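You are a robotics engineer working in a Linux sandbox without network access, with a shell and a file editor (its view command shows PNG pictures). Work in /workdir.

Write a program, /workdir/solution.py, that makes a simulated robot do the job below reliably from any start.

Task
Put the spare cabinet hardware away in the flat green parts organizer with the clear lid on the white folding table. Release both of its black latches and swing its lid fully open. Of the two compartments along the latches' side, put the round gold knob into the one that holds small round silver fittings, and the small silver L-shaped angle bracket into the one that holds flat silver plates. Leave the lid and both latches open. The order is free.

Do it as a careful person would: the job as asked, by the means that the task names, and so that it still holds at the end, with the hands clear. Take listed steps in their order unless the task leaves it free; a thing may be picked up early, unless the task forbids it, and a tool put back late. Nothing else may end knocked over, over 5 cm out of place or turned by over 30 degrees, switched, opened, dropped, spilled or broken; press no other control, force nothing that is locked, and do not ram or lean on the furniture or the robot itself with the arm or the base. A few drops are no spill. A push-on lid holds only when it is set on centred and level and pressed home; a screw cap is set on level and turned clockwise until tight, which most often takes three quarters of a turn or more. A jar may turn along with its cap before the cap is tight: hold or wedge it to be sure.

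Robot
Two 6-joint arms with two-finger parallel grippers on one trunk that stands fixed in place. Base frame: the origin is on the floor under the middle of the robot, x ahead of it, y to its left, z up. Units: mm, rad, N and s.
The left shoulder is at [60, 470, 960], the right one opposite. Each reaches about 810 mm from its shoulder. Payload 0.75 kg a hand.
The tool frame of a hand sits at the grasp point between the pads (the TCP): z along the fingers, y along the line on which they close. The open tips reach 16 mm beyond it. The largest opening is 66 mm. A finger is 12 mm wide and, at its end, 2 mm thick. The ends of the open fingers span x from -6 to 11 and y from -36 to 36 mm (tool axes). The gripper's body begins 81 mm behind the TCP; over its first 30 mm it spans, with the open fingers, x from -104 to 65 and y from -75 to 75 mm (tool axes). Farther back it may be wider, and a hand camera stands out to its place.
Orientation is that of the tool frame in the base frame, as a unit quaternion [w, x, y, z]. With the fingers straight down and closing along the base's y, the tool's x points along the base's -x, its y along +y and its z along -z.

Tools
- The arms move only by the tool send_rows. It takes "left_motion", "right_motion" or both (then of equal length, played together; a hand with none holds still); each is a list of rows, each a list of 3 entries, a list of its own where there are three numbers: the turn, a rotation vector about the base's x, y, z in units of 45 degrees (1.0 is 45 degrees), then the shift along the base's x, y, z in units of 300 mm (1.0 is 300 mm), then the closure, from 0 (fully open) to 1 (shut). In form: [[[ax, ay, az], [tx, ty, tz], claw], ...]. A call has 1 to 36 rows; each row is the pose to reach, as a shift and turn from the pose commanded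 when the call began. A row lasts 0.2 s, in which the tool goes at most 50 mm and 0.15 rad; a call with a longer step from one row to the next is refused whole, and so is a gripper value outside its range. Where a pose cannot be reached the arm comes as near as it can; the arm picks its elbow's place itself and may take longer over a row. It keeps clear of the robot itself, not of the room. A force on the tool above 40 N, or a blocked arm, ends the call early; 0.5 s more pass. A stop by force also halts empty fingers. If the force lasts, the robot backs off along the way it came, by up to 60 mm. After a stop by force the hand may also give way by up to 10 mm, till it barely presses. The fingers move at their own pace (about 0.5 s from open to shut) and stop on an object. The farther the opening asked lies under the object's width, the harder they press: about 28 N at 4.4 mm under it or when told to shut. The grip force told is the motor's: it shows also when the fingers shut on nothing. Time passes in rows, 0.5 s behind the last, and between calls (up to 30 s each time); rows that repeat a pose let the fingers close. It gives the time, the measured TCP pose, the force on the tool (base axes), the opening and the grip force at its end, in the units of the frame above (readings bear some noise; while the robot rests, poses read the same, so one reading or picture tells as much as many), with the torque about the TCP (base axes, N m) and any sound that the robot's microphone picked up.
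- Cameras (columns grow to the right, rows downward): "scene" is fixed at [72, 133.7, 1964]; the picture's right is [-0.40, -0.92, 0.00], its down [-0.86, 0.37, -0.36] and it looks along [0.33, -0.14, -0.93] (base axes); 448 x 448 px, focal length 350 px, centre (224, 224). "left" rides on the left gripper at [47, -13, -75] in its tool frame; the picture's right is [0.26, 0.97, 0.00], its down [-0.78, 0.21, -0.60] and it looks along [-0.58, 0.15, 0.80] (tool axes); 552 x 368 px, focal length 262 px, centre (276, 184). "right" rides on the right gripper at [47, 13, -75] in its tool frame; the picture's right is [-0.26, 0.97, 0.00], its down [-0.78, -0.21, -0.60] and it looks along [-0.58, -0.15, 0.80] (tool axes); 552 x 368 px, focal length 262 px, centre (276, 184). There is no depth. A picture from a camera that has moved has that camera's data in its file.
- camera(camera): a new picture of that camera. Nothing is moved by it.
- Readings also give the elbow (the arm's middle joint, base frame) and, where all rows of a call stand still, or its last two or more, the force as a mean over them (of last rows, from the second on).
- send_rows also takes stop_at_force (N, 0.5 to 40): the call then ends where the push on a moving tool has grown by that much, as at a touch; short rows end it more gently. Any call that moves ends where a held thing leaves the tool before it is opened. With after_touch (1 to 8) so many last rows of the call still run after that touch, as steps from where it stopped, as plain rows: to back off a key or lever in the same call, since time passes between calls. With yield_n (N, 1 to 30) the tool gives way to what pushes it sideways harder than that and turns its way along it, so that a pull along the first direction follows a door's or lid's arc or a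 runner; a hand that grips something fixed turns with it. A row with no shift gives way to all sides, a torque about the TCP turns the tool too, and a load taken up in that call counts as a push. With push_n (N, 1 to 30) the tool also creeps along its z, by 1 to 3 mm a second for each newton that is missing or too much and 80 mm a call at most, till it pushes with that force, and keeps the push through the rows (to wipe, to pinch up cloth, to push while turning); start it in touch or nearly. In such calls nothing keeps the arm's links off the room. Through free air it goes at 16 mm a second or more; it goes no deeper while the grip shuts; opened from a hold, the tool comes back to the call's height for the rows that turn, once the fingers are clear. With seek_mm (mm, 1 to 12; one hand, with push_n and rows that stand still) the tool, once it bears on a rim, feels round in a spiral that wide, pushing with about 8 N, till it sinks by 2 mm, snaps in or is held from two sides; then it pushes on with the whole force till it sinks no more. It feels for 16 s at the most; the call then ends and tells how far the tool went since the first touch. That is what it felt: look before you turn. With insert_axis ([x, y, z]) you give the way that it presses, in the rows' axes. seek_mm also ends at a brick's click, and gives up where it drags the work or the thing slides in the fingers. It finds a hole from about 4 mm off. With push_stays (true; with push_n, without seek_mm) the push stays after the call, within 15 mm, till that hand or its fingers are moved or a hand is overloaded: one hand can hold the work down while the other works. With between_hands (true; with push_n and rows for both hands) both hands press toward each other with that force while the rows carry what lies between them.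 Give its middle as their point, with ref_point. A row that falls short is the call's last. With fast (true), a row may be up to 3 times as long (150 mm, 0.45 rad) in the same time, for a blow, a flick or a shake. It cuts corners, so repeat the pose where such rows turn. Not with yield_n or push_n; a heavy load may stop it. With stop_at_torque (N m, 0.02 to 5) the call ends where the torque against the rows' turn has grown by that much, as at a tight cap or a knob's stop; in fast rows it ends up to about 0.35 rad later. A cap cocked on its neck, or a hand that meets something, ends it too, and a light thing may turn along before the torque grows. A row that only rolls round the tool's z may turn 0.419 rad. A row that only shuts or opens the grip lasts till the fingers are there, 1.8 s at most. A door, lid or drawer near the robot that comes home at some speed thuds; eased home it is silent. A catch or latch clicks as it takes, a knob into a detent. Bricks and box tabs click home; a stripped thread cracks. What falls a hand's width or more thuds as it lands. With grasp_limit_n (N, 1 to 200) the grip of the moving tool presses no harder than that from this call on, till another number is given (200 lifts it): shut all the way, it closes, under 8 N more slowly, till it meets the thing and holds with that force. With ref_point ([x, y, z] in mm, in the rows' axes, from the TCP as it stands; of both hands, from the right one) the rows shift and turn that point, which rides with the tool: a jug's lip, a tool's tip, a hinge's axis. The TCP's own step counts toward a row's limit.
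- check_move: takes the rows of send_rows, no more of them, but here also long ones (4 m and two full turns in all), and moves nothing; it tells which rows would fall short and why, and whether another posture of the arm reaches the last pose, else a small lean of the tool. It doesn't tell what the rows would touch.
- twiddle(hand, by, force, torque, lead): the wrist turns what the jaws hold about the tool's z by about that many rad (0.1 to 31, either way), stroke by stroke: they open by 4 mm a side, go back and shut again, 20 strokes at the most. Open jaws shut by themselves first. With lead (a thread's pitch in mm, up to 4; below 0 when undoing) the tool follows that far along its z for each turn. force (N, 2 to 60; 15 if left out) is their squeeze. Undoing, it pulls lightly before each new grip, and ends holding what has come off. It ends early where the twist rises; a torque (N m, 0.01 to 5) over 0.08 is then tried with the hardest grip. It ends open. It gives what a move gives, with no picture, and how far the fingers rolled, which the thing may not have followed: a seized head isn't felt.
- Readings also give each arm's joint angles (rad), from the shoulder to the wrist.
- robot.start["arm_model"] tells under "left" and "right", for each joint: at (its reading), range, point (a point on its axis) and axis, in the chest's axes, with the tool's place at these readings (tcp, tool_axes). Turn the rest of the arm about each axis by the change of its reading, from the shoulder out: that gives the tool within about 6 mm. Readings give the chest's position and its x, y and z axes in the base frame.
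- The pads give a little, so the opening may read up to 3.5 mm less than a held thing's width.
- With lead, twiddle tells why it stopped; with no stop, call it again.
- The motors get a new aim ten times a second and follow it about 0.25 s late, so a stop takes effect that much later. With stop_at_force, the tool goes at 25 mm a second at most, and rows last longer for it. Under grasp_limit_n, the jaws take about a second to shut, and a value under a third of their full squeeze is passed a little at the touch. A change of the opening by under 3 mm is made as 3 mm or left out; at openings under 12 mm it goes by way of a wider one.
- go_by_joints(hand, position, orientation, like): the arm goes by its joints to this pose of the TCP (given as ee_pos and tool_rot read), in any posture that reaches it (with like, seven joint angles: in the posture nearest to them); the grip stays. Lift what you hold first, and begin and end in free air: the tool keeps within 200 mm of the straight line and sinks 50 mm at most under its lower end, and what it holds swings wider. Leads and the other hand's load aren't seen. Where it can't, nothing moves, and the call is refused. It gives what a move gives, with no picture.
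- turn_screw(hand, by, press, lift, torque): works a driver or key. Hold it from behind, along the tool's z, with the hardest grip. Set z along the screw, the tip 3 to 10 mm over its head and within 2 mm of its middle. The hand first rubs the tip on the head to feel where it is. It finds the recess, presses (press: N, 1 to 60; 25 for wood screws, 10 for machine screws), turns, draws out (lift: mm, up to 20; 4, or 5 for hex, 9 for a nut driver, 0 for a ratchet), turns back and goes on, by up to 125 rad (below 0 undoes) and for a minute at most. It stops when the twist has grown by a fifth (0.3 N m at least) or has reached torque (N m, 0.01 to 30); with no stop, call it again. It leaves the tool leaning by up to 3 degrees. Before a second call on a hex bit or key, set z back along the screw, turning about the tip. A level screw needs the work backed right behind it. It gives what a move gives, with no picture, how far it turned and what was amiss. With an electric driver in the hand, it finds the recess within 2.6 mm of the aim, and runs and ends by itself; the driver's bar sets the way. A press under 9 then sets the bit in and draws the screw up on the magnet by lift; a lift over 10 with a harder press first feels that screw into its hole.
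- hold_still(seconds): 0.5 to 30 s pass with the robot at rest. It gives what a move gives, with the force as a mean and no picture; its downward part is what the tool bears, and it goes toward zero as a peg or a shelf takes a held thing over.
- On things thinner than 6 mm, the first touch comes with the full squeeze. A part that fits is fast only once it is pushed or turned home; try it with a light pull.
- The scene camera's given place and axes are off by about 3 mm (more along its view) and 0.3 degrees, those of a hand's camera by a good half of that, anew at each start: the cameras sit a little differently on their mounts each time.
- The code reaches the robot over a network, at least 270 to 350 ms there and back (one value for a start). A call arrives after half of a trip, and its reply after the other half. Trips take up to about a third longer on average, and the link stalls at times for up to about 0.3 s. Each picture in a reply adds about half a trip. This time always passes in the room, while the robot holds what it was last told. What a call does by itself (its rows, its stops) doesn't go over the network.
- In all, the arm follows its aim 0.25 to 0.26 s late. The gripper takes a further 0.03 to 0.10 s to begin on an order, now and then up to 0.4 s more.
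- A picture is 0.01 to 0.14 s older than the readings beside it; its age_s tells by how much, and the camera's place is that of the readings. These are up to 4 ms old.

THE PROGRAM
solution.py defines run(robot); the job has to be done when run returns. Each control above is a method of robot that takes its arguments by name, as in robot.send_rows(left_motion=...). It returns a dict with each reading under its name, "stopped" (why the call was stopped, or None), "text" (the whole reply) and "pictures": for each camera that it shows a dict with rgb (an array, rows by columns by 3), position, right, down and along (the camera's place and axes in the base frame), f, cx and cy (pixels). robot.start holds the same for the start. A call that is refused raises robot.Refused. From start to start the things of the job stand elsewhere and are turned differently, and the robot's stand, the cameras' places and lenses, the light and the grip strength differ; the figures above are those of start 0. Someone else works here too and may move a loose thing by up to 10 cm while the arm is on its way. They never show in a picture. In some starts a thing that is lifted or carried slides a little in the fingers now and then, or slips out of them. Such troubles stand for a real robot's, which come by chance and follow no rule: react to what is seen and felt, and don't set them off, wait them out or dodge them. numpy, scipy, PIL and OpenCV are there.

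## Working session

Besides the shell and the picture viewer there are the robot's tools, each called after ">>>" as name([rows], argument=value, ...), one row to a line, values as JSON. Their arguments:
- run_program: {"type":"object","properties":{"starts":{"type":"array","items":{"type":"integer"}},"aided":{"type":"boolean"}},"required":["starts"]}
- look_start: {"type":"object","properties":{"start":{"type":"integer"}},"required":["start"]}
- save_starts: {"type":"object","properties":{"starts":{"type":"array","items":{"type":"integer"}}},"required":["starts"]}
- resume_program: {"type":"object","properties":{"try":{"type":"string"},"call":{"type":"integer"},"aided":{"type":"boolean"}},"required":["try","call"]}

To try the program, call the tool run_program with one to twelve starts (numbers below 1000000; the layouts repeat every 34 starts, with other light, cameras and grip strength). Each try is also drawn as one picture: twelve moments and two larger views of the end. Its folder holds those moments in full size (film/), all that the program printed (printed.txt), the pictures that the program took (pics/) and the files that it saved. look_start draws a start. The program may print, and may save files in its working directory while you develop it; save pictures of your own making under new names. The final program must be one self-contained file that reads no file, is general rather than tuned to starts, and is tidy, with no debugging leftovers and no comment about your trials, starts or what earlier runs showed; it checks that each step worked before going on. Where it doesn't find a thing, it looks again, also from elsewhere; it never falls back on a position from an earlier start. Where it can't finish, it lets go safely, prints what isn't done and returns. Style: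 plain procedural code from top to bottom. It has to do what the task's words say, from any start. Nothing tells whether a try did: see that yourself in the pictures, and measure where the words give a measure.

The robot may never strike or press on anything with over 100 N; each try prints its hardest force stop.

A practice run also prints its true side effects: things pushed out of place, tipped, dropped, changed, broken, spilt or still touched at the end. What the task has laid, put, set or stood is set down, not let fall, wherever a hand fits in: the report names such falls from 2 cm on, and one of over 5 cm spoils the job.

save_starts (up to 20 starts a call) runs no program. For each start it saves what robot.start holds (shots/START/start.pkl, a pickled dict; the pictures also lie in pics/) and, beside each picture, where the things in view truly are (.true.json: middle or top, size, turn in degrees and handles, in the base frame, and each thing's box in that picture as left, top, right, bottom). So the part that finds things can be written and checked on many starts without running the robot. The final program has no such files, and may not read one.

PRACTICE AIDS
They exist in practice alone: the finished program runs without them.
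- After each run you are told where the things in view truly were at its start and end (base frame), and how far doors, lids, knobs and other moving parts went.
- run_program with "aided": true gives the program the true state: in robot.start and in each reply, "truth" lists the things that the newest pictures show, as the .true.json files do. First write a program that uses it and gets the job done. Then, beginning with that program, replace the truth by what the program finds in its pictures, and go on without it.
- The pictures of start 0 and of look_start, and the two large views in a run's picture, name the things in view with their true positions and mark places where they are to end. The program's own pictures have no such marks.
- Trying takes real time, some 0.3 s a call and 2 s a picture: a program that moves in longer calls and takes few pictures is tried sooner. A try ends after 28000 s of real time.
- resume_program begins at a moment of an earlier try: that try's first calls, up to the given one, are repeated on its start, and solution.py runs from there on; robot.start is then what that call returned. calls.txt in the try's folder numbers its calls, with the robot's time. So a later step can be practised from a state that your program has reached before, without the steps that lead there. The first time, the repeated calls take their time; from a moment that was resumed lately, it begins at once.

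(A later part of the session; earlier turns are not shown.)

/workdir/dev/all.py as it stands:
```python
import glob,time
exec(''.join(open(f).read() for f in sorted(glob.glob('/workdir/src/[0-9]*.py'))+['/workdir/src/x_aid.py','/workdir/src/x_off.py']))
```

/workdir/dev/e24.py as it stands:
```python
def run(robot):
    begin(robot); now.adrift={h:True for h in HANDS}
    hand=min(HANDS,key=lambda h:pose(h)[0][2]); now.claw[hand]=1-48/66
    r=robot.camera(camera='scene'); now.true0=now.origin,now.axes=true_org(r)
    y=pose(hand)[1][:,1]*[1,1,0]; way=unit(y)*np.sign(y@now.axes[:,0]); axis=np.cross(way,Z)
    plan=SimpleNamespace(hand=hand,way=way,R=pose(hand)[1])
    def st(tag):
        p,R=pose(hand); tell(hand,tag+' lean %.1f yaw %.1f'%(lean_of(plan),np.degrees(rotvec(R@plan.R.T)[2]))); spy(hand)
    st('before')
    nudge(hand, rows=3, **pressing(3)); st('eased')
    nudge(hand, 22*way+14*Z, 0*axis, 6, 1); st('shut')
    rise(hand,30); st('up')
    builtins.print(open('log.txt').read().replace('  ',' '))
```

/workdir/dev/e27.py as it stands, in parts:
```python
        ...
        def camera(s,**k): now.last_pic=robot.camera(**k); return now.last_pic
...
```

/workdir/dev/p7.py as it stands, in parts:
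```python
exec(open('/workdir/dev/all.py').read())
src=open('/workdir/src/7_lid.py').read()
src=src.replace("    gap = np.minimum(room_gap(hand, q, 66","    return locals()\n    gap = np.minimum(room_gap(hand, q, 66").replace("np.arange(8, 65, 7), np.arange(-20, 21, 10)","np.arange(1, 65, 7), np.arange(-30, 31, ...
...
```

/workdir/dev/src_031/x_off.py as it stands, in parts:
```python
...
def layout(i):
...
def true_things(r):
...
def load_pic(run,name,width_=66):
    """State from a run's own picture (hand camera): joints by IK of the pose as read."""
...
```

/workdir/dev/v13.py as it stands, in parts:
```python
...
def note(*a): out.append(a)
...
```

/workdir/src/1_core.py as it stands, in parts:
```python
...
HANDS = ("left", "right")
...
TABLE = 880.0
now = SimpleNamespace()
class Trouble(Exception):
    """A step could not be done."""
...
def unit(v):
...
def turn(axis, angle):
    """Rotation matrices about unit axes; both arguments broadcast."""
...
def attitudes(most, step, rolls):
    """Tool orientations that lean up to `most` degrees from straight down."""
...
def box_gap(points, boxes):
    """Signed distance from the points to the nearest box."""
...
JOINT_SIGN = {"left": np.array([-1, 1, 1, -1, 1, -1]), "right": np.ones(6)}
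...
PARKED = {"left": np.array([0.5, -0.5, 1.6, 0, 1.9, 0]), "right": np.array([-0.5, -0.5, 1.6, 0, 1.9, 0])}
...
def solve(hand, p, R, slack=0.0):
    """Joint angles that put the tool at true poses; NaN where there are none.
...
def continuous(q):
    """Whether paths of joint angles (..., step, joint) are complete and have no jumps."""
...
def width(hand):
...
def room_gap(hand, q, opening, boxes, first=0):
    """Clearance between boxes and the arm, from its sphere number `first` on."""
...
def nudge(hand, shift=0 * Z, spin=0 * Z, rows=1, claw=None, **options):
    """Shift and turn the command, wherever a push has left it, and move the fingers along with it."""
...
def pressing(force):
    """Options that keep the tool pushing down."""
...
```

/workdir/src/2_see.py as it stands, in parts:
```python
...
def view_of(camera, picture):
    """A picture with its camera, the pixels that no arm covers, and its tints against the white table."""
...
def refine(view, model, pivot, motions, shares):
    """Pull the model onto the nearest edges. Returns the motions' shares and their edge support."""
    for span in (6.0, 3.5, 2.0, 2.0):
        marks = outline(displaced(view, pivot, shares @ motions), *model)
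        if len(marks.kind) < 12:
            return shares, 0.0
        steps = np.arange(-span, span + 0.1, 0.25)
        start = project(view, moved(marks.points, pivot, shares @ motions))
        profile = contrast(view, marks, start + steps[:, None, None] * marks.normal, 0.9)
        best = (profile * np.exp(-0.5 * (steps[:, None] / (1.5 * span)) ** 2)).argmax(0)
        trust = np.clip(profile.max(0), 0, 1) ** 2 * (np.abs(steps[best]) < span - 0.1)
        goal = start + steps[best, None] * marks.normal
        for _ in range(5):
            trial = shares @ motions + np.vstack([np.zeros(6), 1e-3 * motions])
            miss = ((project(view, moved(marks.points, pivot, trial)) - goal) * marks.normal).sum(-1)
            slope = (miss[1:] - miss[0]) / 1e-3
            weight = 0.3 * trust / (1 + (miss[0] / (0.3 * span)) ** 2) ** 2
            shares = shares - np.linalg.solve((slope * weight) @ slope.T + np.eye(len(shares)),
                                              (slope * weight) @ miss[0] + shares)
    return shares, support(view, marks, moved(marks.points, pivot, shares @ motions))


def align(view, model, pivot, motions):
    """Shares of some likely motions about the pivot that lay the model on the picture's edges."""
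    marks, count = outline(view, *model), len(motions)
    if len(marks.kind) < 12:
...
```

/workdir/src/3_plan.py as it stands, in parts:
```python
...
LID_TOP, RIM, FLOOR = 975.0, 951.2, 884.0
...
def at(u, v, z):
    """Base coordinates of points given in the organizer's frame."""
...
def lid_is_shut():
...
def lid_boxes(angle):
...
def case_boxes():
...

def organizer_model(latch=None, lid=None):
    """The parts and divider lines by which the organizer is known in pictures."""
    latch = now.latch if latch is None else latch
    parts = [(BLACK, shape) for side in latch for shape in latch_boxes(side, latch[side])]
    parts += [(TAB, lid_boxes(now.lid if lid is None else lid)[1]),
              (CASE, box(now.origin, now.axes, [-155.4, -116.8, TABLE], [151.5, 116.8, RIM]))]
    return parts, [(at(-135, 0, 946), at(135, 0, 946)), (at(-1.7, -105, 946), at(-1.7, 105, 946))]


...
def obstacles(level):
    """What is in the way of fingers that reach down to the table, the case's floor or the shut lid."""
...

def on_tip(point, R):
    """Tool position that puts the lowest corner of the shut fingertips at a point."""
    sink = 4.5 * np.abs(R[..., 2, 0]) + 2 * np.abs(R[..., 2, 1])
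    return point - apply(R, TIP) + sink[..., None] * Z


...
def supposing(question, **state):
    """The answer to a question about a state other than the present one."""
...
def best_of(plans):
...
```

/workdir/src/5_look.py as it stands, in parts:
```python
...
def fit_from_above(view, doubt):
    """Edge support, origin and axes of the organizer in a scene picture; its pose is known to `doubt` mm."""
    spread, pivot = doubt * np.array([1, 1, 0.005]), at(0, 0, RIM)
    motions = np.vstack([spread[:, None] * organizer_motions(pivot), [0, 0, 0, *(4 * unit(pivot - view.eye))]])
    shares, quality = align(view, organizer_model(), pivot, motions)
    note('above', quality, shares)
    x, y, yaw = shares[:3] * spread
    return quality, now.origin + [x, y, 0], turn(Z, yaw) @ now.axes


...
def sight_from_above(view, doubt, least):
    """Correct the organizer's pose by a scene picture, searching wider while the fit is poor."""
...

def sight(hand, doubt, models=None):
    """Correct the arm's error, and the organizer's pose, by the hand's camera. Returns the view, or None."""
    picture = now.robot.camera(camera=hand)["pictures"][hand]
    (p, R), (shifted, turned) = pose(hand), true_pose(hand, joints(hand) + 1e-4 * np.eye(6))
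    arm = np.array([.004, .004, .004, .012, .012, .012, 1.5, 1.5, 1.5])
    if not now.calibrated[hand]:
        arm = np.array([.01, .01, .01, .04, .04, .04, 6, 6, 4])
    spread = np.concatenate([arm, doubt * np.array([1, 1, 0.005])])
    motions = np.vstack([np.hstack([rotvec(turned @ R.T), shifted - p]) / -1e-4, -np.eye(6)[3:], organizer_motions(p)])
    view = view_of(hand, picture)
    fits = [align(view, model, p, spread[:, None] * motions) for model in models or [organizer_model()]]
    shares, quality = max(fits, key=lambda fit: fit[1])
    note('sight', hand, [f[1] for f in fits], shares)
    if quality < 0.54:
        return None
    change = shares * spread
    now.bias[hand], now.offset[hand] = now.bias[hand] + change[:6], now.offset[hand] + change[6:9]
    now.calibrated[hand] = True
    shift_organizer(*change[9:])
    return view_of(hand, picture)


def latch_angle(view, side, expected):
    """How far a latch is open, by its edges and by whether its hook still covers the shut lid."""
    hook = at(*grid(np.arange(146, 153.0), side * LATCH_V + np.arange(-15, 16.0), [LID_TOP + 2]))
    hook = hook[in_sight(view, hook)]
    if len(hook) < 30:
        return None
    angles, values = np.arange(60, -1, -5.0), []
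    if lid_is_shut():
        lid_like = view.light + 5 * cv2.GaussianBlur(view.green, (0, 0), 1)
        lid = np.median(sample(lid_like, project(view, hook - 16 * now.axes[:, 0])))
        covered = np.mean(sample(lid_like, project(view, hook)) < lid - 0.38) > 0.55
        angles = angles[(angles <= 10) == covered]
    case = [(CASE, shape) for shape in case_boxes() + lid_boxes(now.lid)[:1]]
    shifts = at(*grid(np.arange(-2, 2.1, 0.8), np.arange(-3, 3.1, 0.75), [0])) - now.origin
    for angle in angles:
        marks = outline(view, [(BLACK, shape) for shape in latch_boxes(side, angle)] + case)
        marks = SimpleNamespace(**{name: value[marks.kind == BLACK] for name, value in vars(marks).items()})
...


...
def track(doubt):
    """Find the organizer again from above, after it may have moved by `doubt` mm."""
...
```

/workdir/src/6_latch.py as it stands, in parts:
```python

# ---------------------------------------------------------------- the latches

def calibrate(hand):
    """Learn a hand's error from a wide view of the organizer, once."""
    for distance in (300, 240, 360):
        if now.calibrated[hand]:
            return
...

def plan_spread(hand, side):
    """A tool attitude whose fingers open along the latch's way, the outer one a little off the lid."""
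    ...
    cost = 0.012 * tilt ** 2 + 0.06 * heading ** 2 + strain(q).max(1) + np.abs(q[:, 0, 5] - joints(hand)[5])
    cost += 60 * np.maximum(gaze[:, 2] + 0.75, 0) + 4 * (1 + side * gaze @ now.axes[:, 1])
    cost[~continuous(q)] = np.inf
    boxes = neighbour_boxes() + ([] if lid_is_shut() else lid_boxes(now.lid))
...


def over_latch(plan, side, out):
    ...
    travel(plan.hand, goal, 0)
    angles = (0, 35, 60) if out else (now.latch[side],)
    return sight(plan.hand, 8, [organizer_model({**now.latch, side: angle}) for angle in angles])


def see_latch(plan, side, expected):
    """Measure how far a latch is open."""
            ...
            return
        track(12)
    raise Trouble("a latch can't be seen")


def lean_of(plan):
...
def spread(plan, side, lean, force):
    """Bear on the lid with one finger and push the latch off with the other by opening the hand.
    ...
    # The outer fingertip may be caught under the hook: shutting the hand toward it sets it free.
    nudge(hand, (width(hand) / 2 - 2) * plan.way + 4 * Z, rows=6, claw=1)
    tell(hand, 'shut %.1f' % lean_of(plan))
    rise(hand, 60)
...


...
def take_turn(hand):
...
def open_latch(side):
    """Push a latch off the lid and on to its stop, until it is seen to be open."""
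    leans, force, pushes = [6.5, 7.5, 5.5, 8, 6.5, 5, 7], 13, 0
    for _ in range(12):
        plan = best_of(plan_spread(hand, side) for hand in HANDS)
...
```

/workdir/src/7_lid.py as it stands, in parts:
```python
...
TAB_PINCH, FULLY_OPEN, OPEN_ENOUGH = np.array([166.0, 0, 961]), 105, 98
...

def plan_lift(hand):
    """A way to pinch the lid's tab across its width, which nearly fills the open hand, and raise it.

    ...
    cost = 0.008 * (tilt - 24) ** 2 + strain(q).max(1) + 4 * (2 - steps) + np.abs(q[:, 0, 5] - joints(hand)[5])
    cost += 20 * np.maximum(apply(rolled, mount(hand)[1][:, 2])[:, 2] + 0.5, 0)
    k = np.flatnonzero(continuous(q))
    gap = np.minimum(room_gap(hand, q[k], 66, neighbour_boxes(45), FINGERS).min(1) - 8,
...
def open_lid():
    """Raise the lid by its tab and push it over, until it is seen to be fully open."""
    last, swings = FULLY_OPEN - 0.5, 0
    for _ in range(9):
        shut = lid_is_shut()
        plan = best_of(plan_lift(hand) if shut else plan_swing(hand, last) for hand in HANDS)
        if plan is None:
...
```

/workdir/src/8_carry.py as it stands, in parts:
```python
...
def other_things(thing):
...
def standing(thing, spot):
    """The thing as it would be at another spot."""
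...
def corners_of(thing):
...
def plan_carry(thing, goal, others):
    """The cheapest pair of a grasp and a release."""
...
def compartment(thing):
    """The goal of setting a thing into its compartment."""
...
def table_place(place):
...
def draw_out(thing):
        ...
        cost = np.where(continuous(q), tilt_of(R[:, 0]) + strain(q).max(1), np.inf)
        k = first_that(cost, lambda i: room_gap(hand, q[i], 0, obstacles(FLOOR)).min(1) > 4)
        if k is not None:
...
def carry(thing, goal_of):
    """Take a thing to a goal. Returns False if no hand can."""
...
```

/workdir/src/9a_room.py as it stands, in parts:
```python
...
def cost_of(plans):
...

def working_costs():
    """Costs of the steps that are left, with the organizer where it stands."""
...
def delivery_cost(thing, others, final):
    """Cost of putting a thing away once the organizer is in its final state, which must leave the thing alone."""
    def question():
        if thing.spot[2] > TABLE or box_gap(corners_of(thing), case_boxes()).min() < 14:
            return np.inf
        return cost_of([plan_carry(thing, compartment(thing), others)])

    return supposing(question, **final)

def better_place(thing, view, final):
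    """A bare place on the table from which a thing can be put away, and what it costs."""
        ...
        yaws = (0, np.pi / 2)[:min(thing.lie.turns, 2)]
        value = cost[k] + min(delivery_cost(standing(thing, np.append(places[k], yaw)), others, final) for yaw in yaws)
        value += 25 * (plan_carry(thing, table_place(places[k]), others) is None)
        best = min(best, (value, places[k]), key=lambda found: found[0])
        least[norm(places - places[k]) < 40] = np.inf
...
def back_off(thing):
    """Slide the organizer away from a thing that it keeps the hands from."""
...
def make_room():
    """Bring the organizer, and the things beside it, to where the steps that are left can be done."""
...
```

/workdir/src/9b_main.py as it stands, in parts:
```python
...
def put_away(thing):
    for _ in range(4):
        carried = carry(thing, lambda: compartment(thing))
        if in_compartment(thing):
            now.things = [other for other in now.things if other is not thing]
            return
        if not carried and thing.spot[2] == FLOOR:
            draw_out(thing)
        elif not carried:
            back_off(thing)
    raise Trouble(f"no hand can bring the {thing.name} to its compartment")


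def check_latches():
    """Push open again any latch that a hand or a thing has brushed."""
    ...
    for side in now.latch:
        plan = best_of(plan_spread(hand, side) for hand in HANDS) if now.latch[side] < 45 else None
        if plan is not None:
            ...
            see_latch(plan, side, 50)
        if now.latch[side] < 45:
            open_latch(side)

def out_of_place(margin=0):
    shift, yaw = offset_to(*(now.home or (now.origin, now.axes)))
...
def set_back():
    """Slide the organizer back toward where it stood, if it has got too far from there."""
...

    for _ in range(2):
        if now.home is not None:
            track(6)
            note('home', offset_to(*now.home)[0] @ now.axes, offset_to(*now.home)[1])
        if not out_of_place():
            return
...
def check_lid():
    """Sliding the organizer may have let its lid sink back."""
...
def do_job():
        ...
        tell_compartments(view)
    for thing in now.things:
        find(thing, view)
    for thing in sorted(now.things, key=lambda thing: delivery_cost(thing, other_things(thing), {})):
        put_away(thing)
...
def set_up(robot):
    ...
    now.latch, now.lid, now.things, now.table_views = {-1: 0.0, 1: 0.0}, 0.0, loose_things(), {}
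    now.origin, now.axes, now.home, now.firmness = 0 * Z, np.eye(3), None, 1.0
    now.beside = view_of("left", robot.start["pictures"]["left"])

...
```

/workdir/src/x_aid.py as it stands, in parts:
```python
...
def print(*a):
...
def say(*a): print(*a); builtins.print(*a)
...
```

```bash
cd /workdir; export OMP_NUM_THREADS=1; cat > dev/p18.py <<'E'
exec(open('/workdir/dev/all.py').read())
r=layout(32); now.things=true_things(r); now.latch={-1:60,1:60}; now.lid=104
now.origin,now.axes=np.array([426,-17,0.]),turn(Z,np.radians(102))
top=at(123,-18,FLOOR+27); way=at(75,-57,top[2])-top
R = attitudes(50, 10, 12)[:, None]
p = on_tip(top + np.array([80 * Z, 10 * Z, way, way + 80 * Z]), R)
for hand in HANDS:
    q=solve(hand,p,R); k=np.flatnonzero(continuous(q)); g=room_gap(hand,q[k],0,obstacles(FLOOR)); print(hand,top,len(k),g.min(1).max(),g.max(0), g[:,:2].min(1).max())
E
python dev/p18.py; grep -A22 "^drop knob" runs/043_start32/log.txt | cut -c1-120 | tail -12
```

```text
left [418.  107.1 911. ] 387 1.0804240310087394 [45.1  1.1 31.3 66.2] 1.0804240310087394
right [418.  107.1 911. ] 111 -7.001017169034981 [44.2 -7.   2.4 62. ] -7.001017169034981
  File "solution.py", line 1947, in put_away
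    raise Trouble(f"no hand can bring the {thing.name} to its compartment")
<run_path>.Trouble: no hand can bring the knob to its compartment

    above 0.89 [0.  0.  0.  0.6]
    silver 0.81 0.09
    above 0.89 [-0.   0.  -0.   0.6]
    silver 0.81 0.09
    spot knob [426.6 112.  884.   -0.3] 224.99 
    spot bracket [ 200. -720.  880.    0.] -1000000.00 
    spot bracket [559.9 500.3 880.    4.9] 774.51 
    carry bracket left 13.06 -16 [472.9  70.8 884.   10.4]
```

```bash
cd /workdir; python - <<'E'
def sub(f,*pairs):
    p='/workdir/src/'+f; s=open(p).read()
    for a,b in pairs:
        assert s.count(a)==1,(f,a,s.count(a)); s=s.replace(a,b)
    open(p,'w').write(s)
sub('8_carry.py',
 ("np.array([80 * Z, 10 * Z, way, way + 80 * Z]), R)","np.array([80 * Z, 10 * Z + 4 * unit(way), way, way + 80 * Z]), R)"),
 ("obstacles(FLOOR)).min(1) > 4)","obstacles(FLOOR)).min(1) > 1)"))
sub('6_latch.py',
 ('''    nudge(hand, (width(hand) / 2 - 2) * plan.way + 4 * Z, rows=6, claw=1)
''','''    nudge(hand, rows=3, **pressing(3))
    nudge(hand, (width(hand) / 2 - 2) * plan.way + 14 * Z, rows=6, claw=1)
'''),
 ("def plan_spread(hand, side):","def plan_spread(hand, side, misses=0):"),
 ("4 * (1 + side * gaze @ now.axes[:, 1])\n","4 * (1 + side * gaze @ now.axes[:, 1]) + variety(misses, len(cost))\n"),
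 ('''    leans, force, pushes = [6.5, 7.5, 5.5, 8, 6.5, 5, 7], 13, 0
''','''    leans, force, pushes, misses = [6.5, 7.5, 5.5, 8, 6.5, 5, 7], 13, 0, 0
'''),
 ("best_of(plan_spread(hand, side) for hand in HANDS)","best_of(plan_spread(hand, side, misses) for hand in HANDS)"),
 ('''            track(12)
            continue
''','''            track(12)
            misses += 1
            continue
'''),
 ('''    angles = (0, 35, 60) if out else (now.latch[side],)
    return sight(plan.hand, 8, [organizer_model({**now.latch, side: angle}) for angle in angles])
''','''    angles = (0, 35, 60) if out else (now.latch[side],)
    return sight(plan.hand, 8, [{**now.latch, side: angle} for angle in angles])
'''))
sub('5_look.py',
 ('''def sight(hand, doubt, models=None):
    """Correct the arm's error, and the organizer's pose, by the hand's camera. Returns the view, or None."""
''','''def sight(hand, doubt, latches=None):
    """Correct the arm's error, and the organizer's pose, by the hand's camera. Returns the view, or None.

    The model is tried with each of the given pairs of latch angles, and with an open latch brushed back.
    """
'''),
 ('''    fits = [align(view, model, p, spread[:, None] * motions) for model in models or [organizer_model()]]
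    shares, quality = max(fits, key=lambda fit: fit[1])
''','''    brushed = [{**now.latch, side: now.latch[side] - back} for side in (-1, 1) for back in (15, 30) if now.latch[side] > 40]
    fits = []
    for guesses in (latches or [now.latch], brushed):
        if all(quality < 0.6 for _, quality in fits):
            fits += [align(view, organizer_model(latch), p, spread[:, None] * motions) for latch in guesses]
    shares, quality = max(fits, key=lambda fit: fit[1])
'''))
sub('3_plan.py',
 ('''def organizer_model(latch=None, lid=None):''','''def organizer_model(latch):'''),
 ('''    latch = now.latch if latch is None else latch
''',''),
 ("lid_boxes(now.lid if lid is None else lid)[1]","lid_boxes(now.lid)[1]"),
 ('''def on_tip(''','''def variety(misses, count):
    """Random costs, so that a step that has missed is planned differently the next time."""
    return 15 * misses * now.random.random(count)


def on_tip('''))
sub('5_look.py',("align(view, organizer_model(), pivot, motions)","align(view, organizer_model(now.latch), pivot, motions)"))
sub('7_lid.py',
 ("def plan_lift(hand):","def plan_lift(hand, misses=0):"),
 ("[:, 2] + 0.5, 0)\n","[:, 2] + 0.5, 0) + variety(misses, len(cost))\n"),
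 ("last, swings = FULLY_OPEN - 0.5, 0","last, swings, misses = FULLY_OPEN - 0.5, 0, 0"),
 ("plan_lift(hand) if shut","plan_lift(hand, misses) if shut"),
 ('''        if lid_is_shut():
            make_room()
''','''        if lid_is_shut():
            misses += 1
            check_latches()
            make_room()
'''))
sub('9b_main.py',("now.origin, now.axes, now.home, now.firmness = 0 * Z, np.eye(3), None, 1.0","now.origin, now.axes, now.home, now.firmness = 0 * Z, np.eye(3), None, 1.0\n    now.random = np.random.default_rng(0)"))
sub('9a_room.py',
 ('''    for thing in now.things:
        yield supposing(lambda: min(release_cost''','''    for thing in now.things:
        yield 15 * in_the_way(thing)
        yield supposing(lambda: min(release_cost'''),
 ('''def working_costs():''','''def in_the_way(thing):
    return thing.spot[2] == LID_TOP or box_gap(corners_of(thing), case_boxes()).min() < 14


def working_costs():'''),
 ('''        if thing.spot[2] > TABLE or box_gap(corners_of(thing), case_boxes()).min() < 14:
            return np.inf
        return cost_of([plan_carry(thing, compartment(thing), others)])
''','''        return np.inf if in_the_way(thing) else cost_of([plan_carry(thing, compartment(thing), others)])
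'''),
 ('''def better_place(''','''def transfer_cost(thing, place, others):
    """Cost of bringing a thing to a place on the table: at once, or by way of the lid."""
    if plan_carry(thing, table_place(place), others):
        return 0
    on_lid = standing(thing, np.array([*now.origin[:2], LID_TOP, thing.spot[3]]))
    return 25 if thing.spot[2] == TABLE and plan_carry(on_lid, table_place(place), others) else np.inf


def better_place('''),
 ('''        value = cost[k] + min(delivery_cost(standing(thing, np.append(places[k], yaw)), others, final) for yaw in yaws)
        value += 25 * (plan_carry(thing, table_place(places[k]), others) is None)
''','''        delivery = min(delivery_cost(standing(thing, np.append(places[k], yaw)), others, final) for yaw in yaws)
        value = cost[k] + min(delivery, 200) + transfer_cost(thing, places[k], others)
'''),
 ('''    for _ in range(4):
        cost = delivery_cost(thing, other_things(thing), final)
        note('delivery', thing.name, cost)
        if cost < 50:
            return
        value, place = better_place(thing, track(4), final)
        if value >= cost:
            return
        if not carry(thing, lambda: table_place(place)) and (thing.spot[2] > TABLE or not carry(thing, lid_top)):
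            back_off(thing)
''','''    for _ in range(5):
        cost = delivery_cost(thing, other_things(thing), final)
        note('delivery', thing.name, cost)
        if cost < 50:
            return
        value, place = better_place(thing, track(4), final)
        if value >= cost or value > 200 and not in_the_way_of(thing, final):
            break
        if not carry(thing, lambda: table_place(place)) and not carry(thing, lid_top):
            back_off(thing)
    if thing.spot[2] == LID_TOP:
        raise Trouble(f"the {thing.name} can't be taken off the lid")
'''))
E
grep -n "organizer_model(" src/*.py dev/v13.py | cut -c1-140
```

```text
src/3_plan.py:53:def organizer_model(latch):
src/5_look.py:38:    shares, quality = align(view, organizer_model(now.latch), pivot, motions)
src/5_look.py:79:            fits += [align(view, organizer_model(latch), p, spread[:, None] * motions) for latch in guesses]
```

```bash
cd /workdir; export OMP_NUM_THREADS=1; python - <<'E'
def sub(f,*pairs):
    p='/workdir/src/'+f; s=open(p).read()
    for a,b in pairs:
        assert s.count(a)==1,(f,a,s.count(a)); s=s.replace(a,b)
    open(p,'w').write(s)
sub('9a_room.py',
 ("else cost_of([plan_carry(thing, compartment(thing), others)])\n\n    return supposing","else min(cost_of([plan_carry(thing, compartment(thing), others)]), 200)\n\n    return supposing"),
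 ("cost[k] + min(delivery, 200) + ","cost[k] + delivery + "),
 (" or value > 200 and not in_the_way_of(thing, final):",":"))
sub('9b_main.py',('''    check_latches()
    set_back()
    check_lid()
''','''    for _ in range(2):
        check_latches()
        set_back()
    check_lid()
'''))
E
cat > dev/v22.py <<'E'
exec(open('/workdir/dev/all.py').read())
import re
for run,lid in [('043_start32',104),('043_start60',0),('043_start31',105),('042_start17',105),('043_start30',103),('043_start33',105),('043_start28',105),('043_start47',105)]:
    s=int(run.split('start')[1]); layout(s)
    f=sorted(glob.glob(f'/workdir/runs/{run}/pics/*scene.png'))[-1].split('/')[-1][:-4]
    _,pic=load_pic(run,f); now.reading=dict(now.reading)
    for h in HANDS: now.reading[h+'_joint angles']=np.insert(PARKED[h]*JOINT_SIGN[h],2,0).tolist()
    v=view_of('scene',pic); now.lid=lid; now.latch={-1:60,1:60}
    nn=note; note=lambda *a:None
    sight_from_above(v,45,.4); sight_from_above(v,6,.4); note=nn
    print(run,[l for l in open(f'/workdir/runs/{run}/log.txt') if 'TRUE' in l][-1].strip()[:40]); print([latch_angle(v,sd,60) for sd in (-1,1)])
E
python dev/v22.py | sed 's/np.float64//g; s/    angles//' | cut -c1-75
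```

```text
043_start32 TRUE left latch 60 right latch 42 lid 10
 -1 [1.0, 1.0, 0.97, 0.9, 0.86, 0.83, 0.81, 0.79, 0.76, 0.72, 0.6, 0.63, 0.
 1 [0.66, 0.73, 0.88, 1.0, 1.0, 0.99, 0.83, 0.84, 0.84, 0.9, 0.88, 0.71, 0.
[(60.0), (45.0)]
043_start60 TRUE left latch 60 right latch 44 lid -0
 -1 [1.0, 0.99, 0.97, 0.94, 0.91, 0.86, 0.83, 0.72, 0.8, 0.85]
 1 [0.98, 0.99, 1.0, 1.0, 1.0, 0.94, 0.92, 0.92, 0.95, 0.94]
[(60.0), (60.0)]
043_start31 TRUE left latch 53 right latch 60 lid 10
 -1 [0.99, 0.99, 1.0, 1.0, 0.97, 0.86, 0.73, 0.66, 0.63, 0.57, 0.52, 0.56, 
 1 [1.0, 1.0, 0.99, 0.98, 0.9, 0.76, 0.74, 0.73, 0.64, 0.59, 0.63, 0.67, 0.
[(60.0), (60.0)]
042_start17 TRUE left latch 57 right latch 60 lid 10
 -1 [1.0, 0.99, 0.99, 0.97, 0.88, 0.81, 0.75, 0.59, 0.53, 0.55, 0.48, 0.51,
 1 [0.91, 0.91, 0.91, 0.88, 0.84, 0.77, 0.64, 0.58, 0.54, 0.61, 0.62, 0.63,
[(60.0), (60.0)]
043_start30 TRUE left latch 60 right latch 60 lid 10
 -1 [0.99, 0.99, 0.95, 0.88, 0.76, 0.64, 0.58, 0.58, 0.53, 0.54, 0.55, 0.47
 1 [1.0, 1.0, 0.99, 0.92, 0.85, 0.77, 0.76, 0.69, 0.64, 0.69, 0.66, 0.49, 0
[(60.0), (60.0)]
043_start33 TRUE left latch 60 right latch 60 lid 10
 -1 [0.96, 0.95, 0.93, 0.9, 0.9, 0.91, 0.88, 0.92, 0.91, 0.87, 0.87, 0.79, 
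 1 [0.89, 0.89, 0.88, 0.83, 0.83, 0.83, 0.85, 0.89, 0.89, 0.75, 0.66, 0.57,
[(60.0), (60.0)]
043_start28 TRUE left latch 60 right latch 60 lid 10
 -1 [1.0, 0.99, 0.94, 0.89, 0.87, 0.84, 0.83, 0.75, 0.75, 0.84, 0.85, 0.76,
 1 [1.0, 1.0, 0.96, 0.93, 0.91, 0.87, 0.84, 0.76, 0.72, 0.76, 0.8, 0.6, 0.6
[(60.0), (60.0)]
043_start47 TRUE left latch 60 right latch 60 lid 10
 -1 [0.99, 0.99, 0.98, 0.92, 0.85, 0.76, 0.7, 0.61, 0.53, 0.52, 0.57, 0.5, 
 1 [0.98, 0.98, 0.96, 0.89, 0.8, 0.72, 0.63, 0.56, 0.47, 0.4, 0.44, 0.42, 0
[(60.0), (60.0)]
```

```bash
cd /workdir; grep -v "sight\|above\|angles\|spot\|^ *File\|^ *[~^]" runs/043_start32/log.txt | grep -B9 -m1 "right latch 42" | cut -c1-130; for f in runs/03[89]*/log.txt runs/04[0-3]*/log.txt; do awk -v f=$f '/TRUE left latch/ && /right latch/ {l=$4; r=$7; if (l<ml-4 || r<mr-4) if (ml>50 && mr>50 && !done) {print f, NR, l, r; done=1}; if (l>ml) ml=l; if (r>mr) mr=r}' $f; done
```

```text
dragged right t 302.1 tip [-112.4   96.8  976.3] F [9.6, 19.0, 16.9] w 0.0   
      TRUE left latch 60 right latch 40 lid -0 moved [29.2 19.9] 6.4
    slide left [-3.7 -1.8  0. ] -0.02
    lift left 2.70 ('tilt', np.int64(34)) ('roll', np.int64(-1)) ('last', np.float64(36.0))
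to tab left t 320.5 tip [180.   -5.6 980.3] F [17.4, -8.5, 1.6] w 66.0   
to tab left t 321.6 tip [168.9  -5.9 961.8] F [-14.5, 9.1, -3.1] w 66.0   
to tab left t 323.7 tip [167.9   4.9 961.7] F [16.2, -9.2, -0.3] w 66.0   
to tab left t 327.1 tip [163.6  15.8 951.6] F [11.8, -9.3, -2.9] w 65.6   
to tab left t 330.3 tip [162.5  -2.4 948.4] F [15.8, -11.0, -0.6] w 66.0   
      TRUE left latch 60 right latch 42 lid 0 moved [26.3 16.2] 5.7
runs/039_start24/log.txt 112 60 26
runs/043_start32/log.txt 99 60 40
runs/043_start60/log.txt 125 60 44
```

```bash
cd /workdir; sed -n 78,99p runs/043_start32/log.txt | grep -v "above\|angles" | cut -c1-130; sed -n 96,112p runs/039_start24/log.txt | grep "TRUE\|flat\|shut\|spread" | cut -c1-130
```

```text
    sight right [0.92] [ 0.4  0.2 -0.1 -0.5 -0.5 -1.5  0.   0.4 -0.3 -0.  -0.1 -0.1]
drag right t 221.3 tip [-125.6  -89.1  976.9] F [14.5, 10.5, 13.1] w 0.0   
dragged right t 225.0 tip [-163.  -104.4  977.1] F [12.8, 15.3, 16.4] w 0.0   
      TRUE left latch 60 right latch 60 lid -0 moved [60.4 -1.6] -2.3
    slide left [-3.8  4.8  0. ] 2.40
    leg [-3.8  4.8  5.2]
drag left t 241.6 tip [ 48.4  92.3 972. ] F [13.8, -17.7, 16.2] w 0.0   
dragged left t 244.5 tip [ 40.9 101.6 972. ] F [-6.7, 16.6, 3.2] w 0.0   
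      TRUE left latch 60 right latch 60 lid -0 moved [56.6  5.5] -0.6
    slide left [ 0.7 -2.3  0. ] 0.64
    delivery bracket inf
    better place bracket 25.24 [557. 495. 880.]
    carry bracket left 4.26 -16 [557.  495.  880.    4.8]
    spot bracket [310.4 210.5 880.    4.2] 898.04 
    spot bracket [310.2 208.6 880.    4.2] 651.65 
at thing left t 266.2 tip [211.2 105.6 890.3] F [1.4, -2.0, 7.5] w 26.9   
gripped left t 267.9 tip [212.  105.2 888.8] F [-1.6, 0.3, 7.0] w 1.4   
put left t 281.9 tip [ 486.  -147.4  895. ] F [-10.9, 0.1, 11.9] w 1.4   
      TRUE left latch 60 right latch 40 lid -0 moved [56.6  2.2] -1.7
      TRUE left latch 60 right latch 26 lid -0 moved [ -2.1 -69.3] -17.2
```

```bash
cd /workdir; export OMP_NUM_THREADS=1; python - <<'E'
def sub(f,*pairs):
    p='/workdir/src/'+f; s=open(p).read()
    for a,b in pairs:
        assert s.count(a)==1,(f,a,s.count(a)); s=s.replace(a,b)
    open(p,'w').write(s)
s=open('/workdir/src/9b_main.py').read()
old=s[s.index('def check_latches'):s.index('def out_of_place')]
sub('9b_main.py',(old,''),('''    for _ in range(2):
        check_latches()
''','''    for closely in (True, False):
        check_latches(closely)
'''))
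open('/workdir/src/6_latch.py','a').write('''

def check_latches(closely):
    """Push open again any latch that has been brushed; a hand's camera tells that better than the scene's."""
    view = track(4)
    for side, angle in [(side, latch_angle(view, side, now.latch[side])) for side in now.latch]:
        note('check latch', side, angle)
        if angle is not None and angle < LATCH_OPEN:
            now.latch[side] = angle
        plan = best_of(plan_spread(hand, side) for hand in HANDS)
        if plan is not None and (closely or now.latch[side] < LATCH_OPEN):
            with suppress(Trouble):
                take_turn(plan.hand)
                see_latch(plan, side, 55)
        if now.latch[side] < LATCH_OPEN:
            open_latch(side)
''')
sub('6_latch.py',('''the latches

def calibrate''','''the latches

LATCH_OPEN = 48


def calibrate'''))
sub('7_lid.py',("check_latches()","check_latches(misses > 1)"))
sub('9a_room.py',("if now.latch[side] < 45:","if now.latch[side] < LATCH_OPEN:"))
E
cat > dev/e28.py <<'E'
_open=open_latch
SKIP=[]
def open_latch(side):
    key=int(round(now.home[0][0]/10))%2*2-1
    if SKIP or side!=key or abs(now.home[0][0]-395)<5 or abs(now.home[0][1]+246)<8: return _open(side)
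    SKIP.append(1); global flatten; keep=flatten
    class Out(Exception): pass
    def flatten(plan,side): raise Out
    try: _open(side)
    except Out: now.latch[side]=60; say('left latch',side,'partly open')
    flatten=keep
E
cat dev/e22.py >> dev/e28.py; ./mk e28
```

```text
(no output)
```

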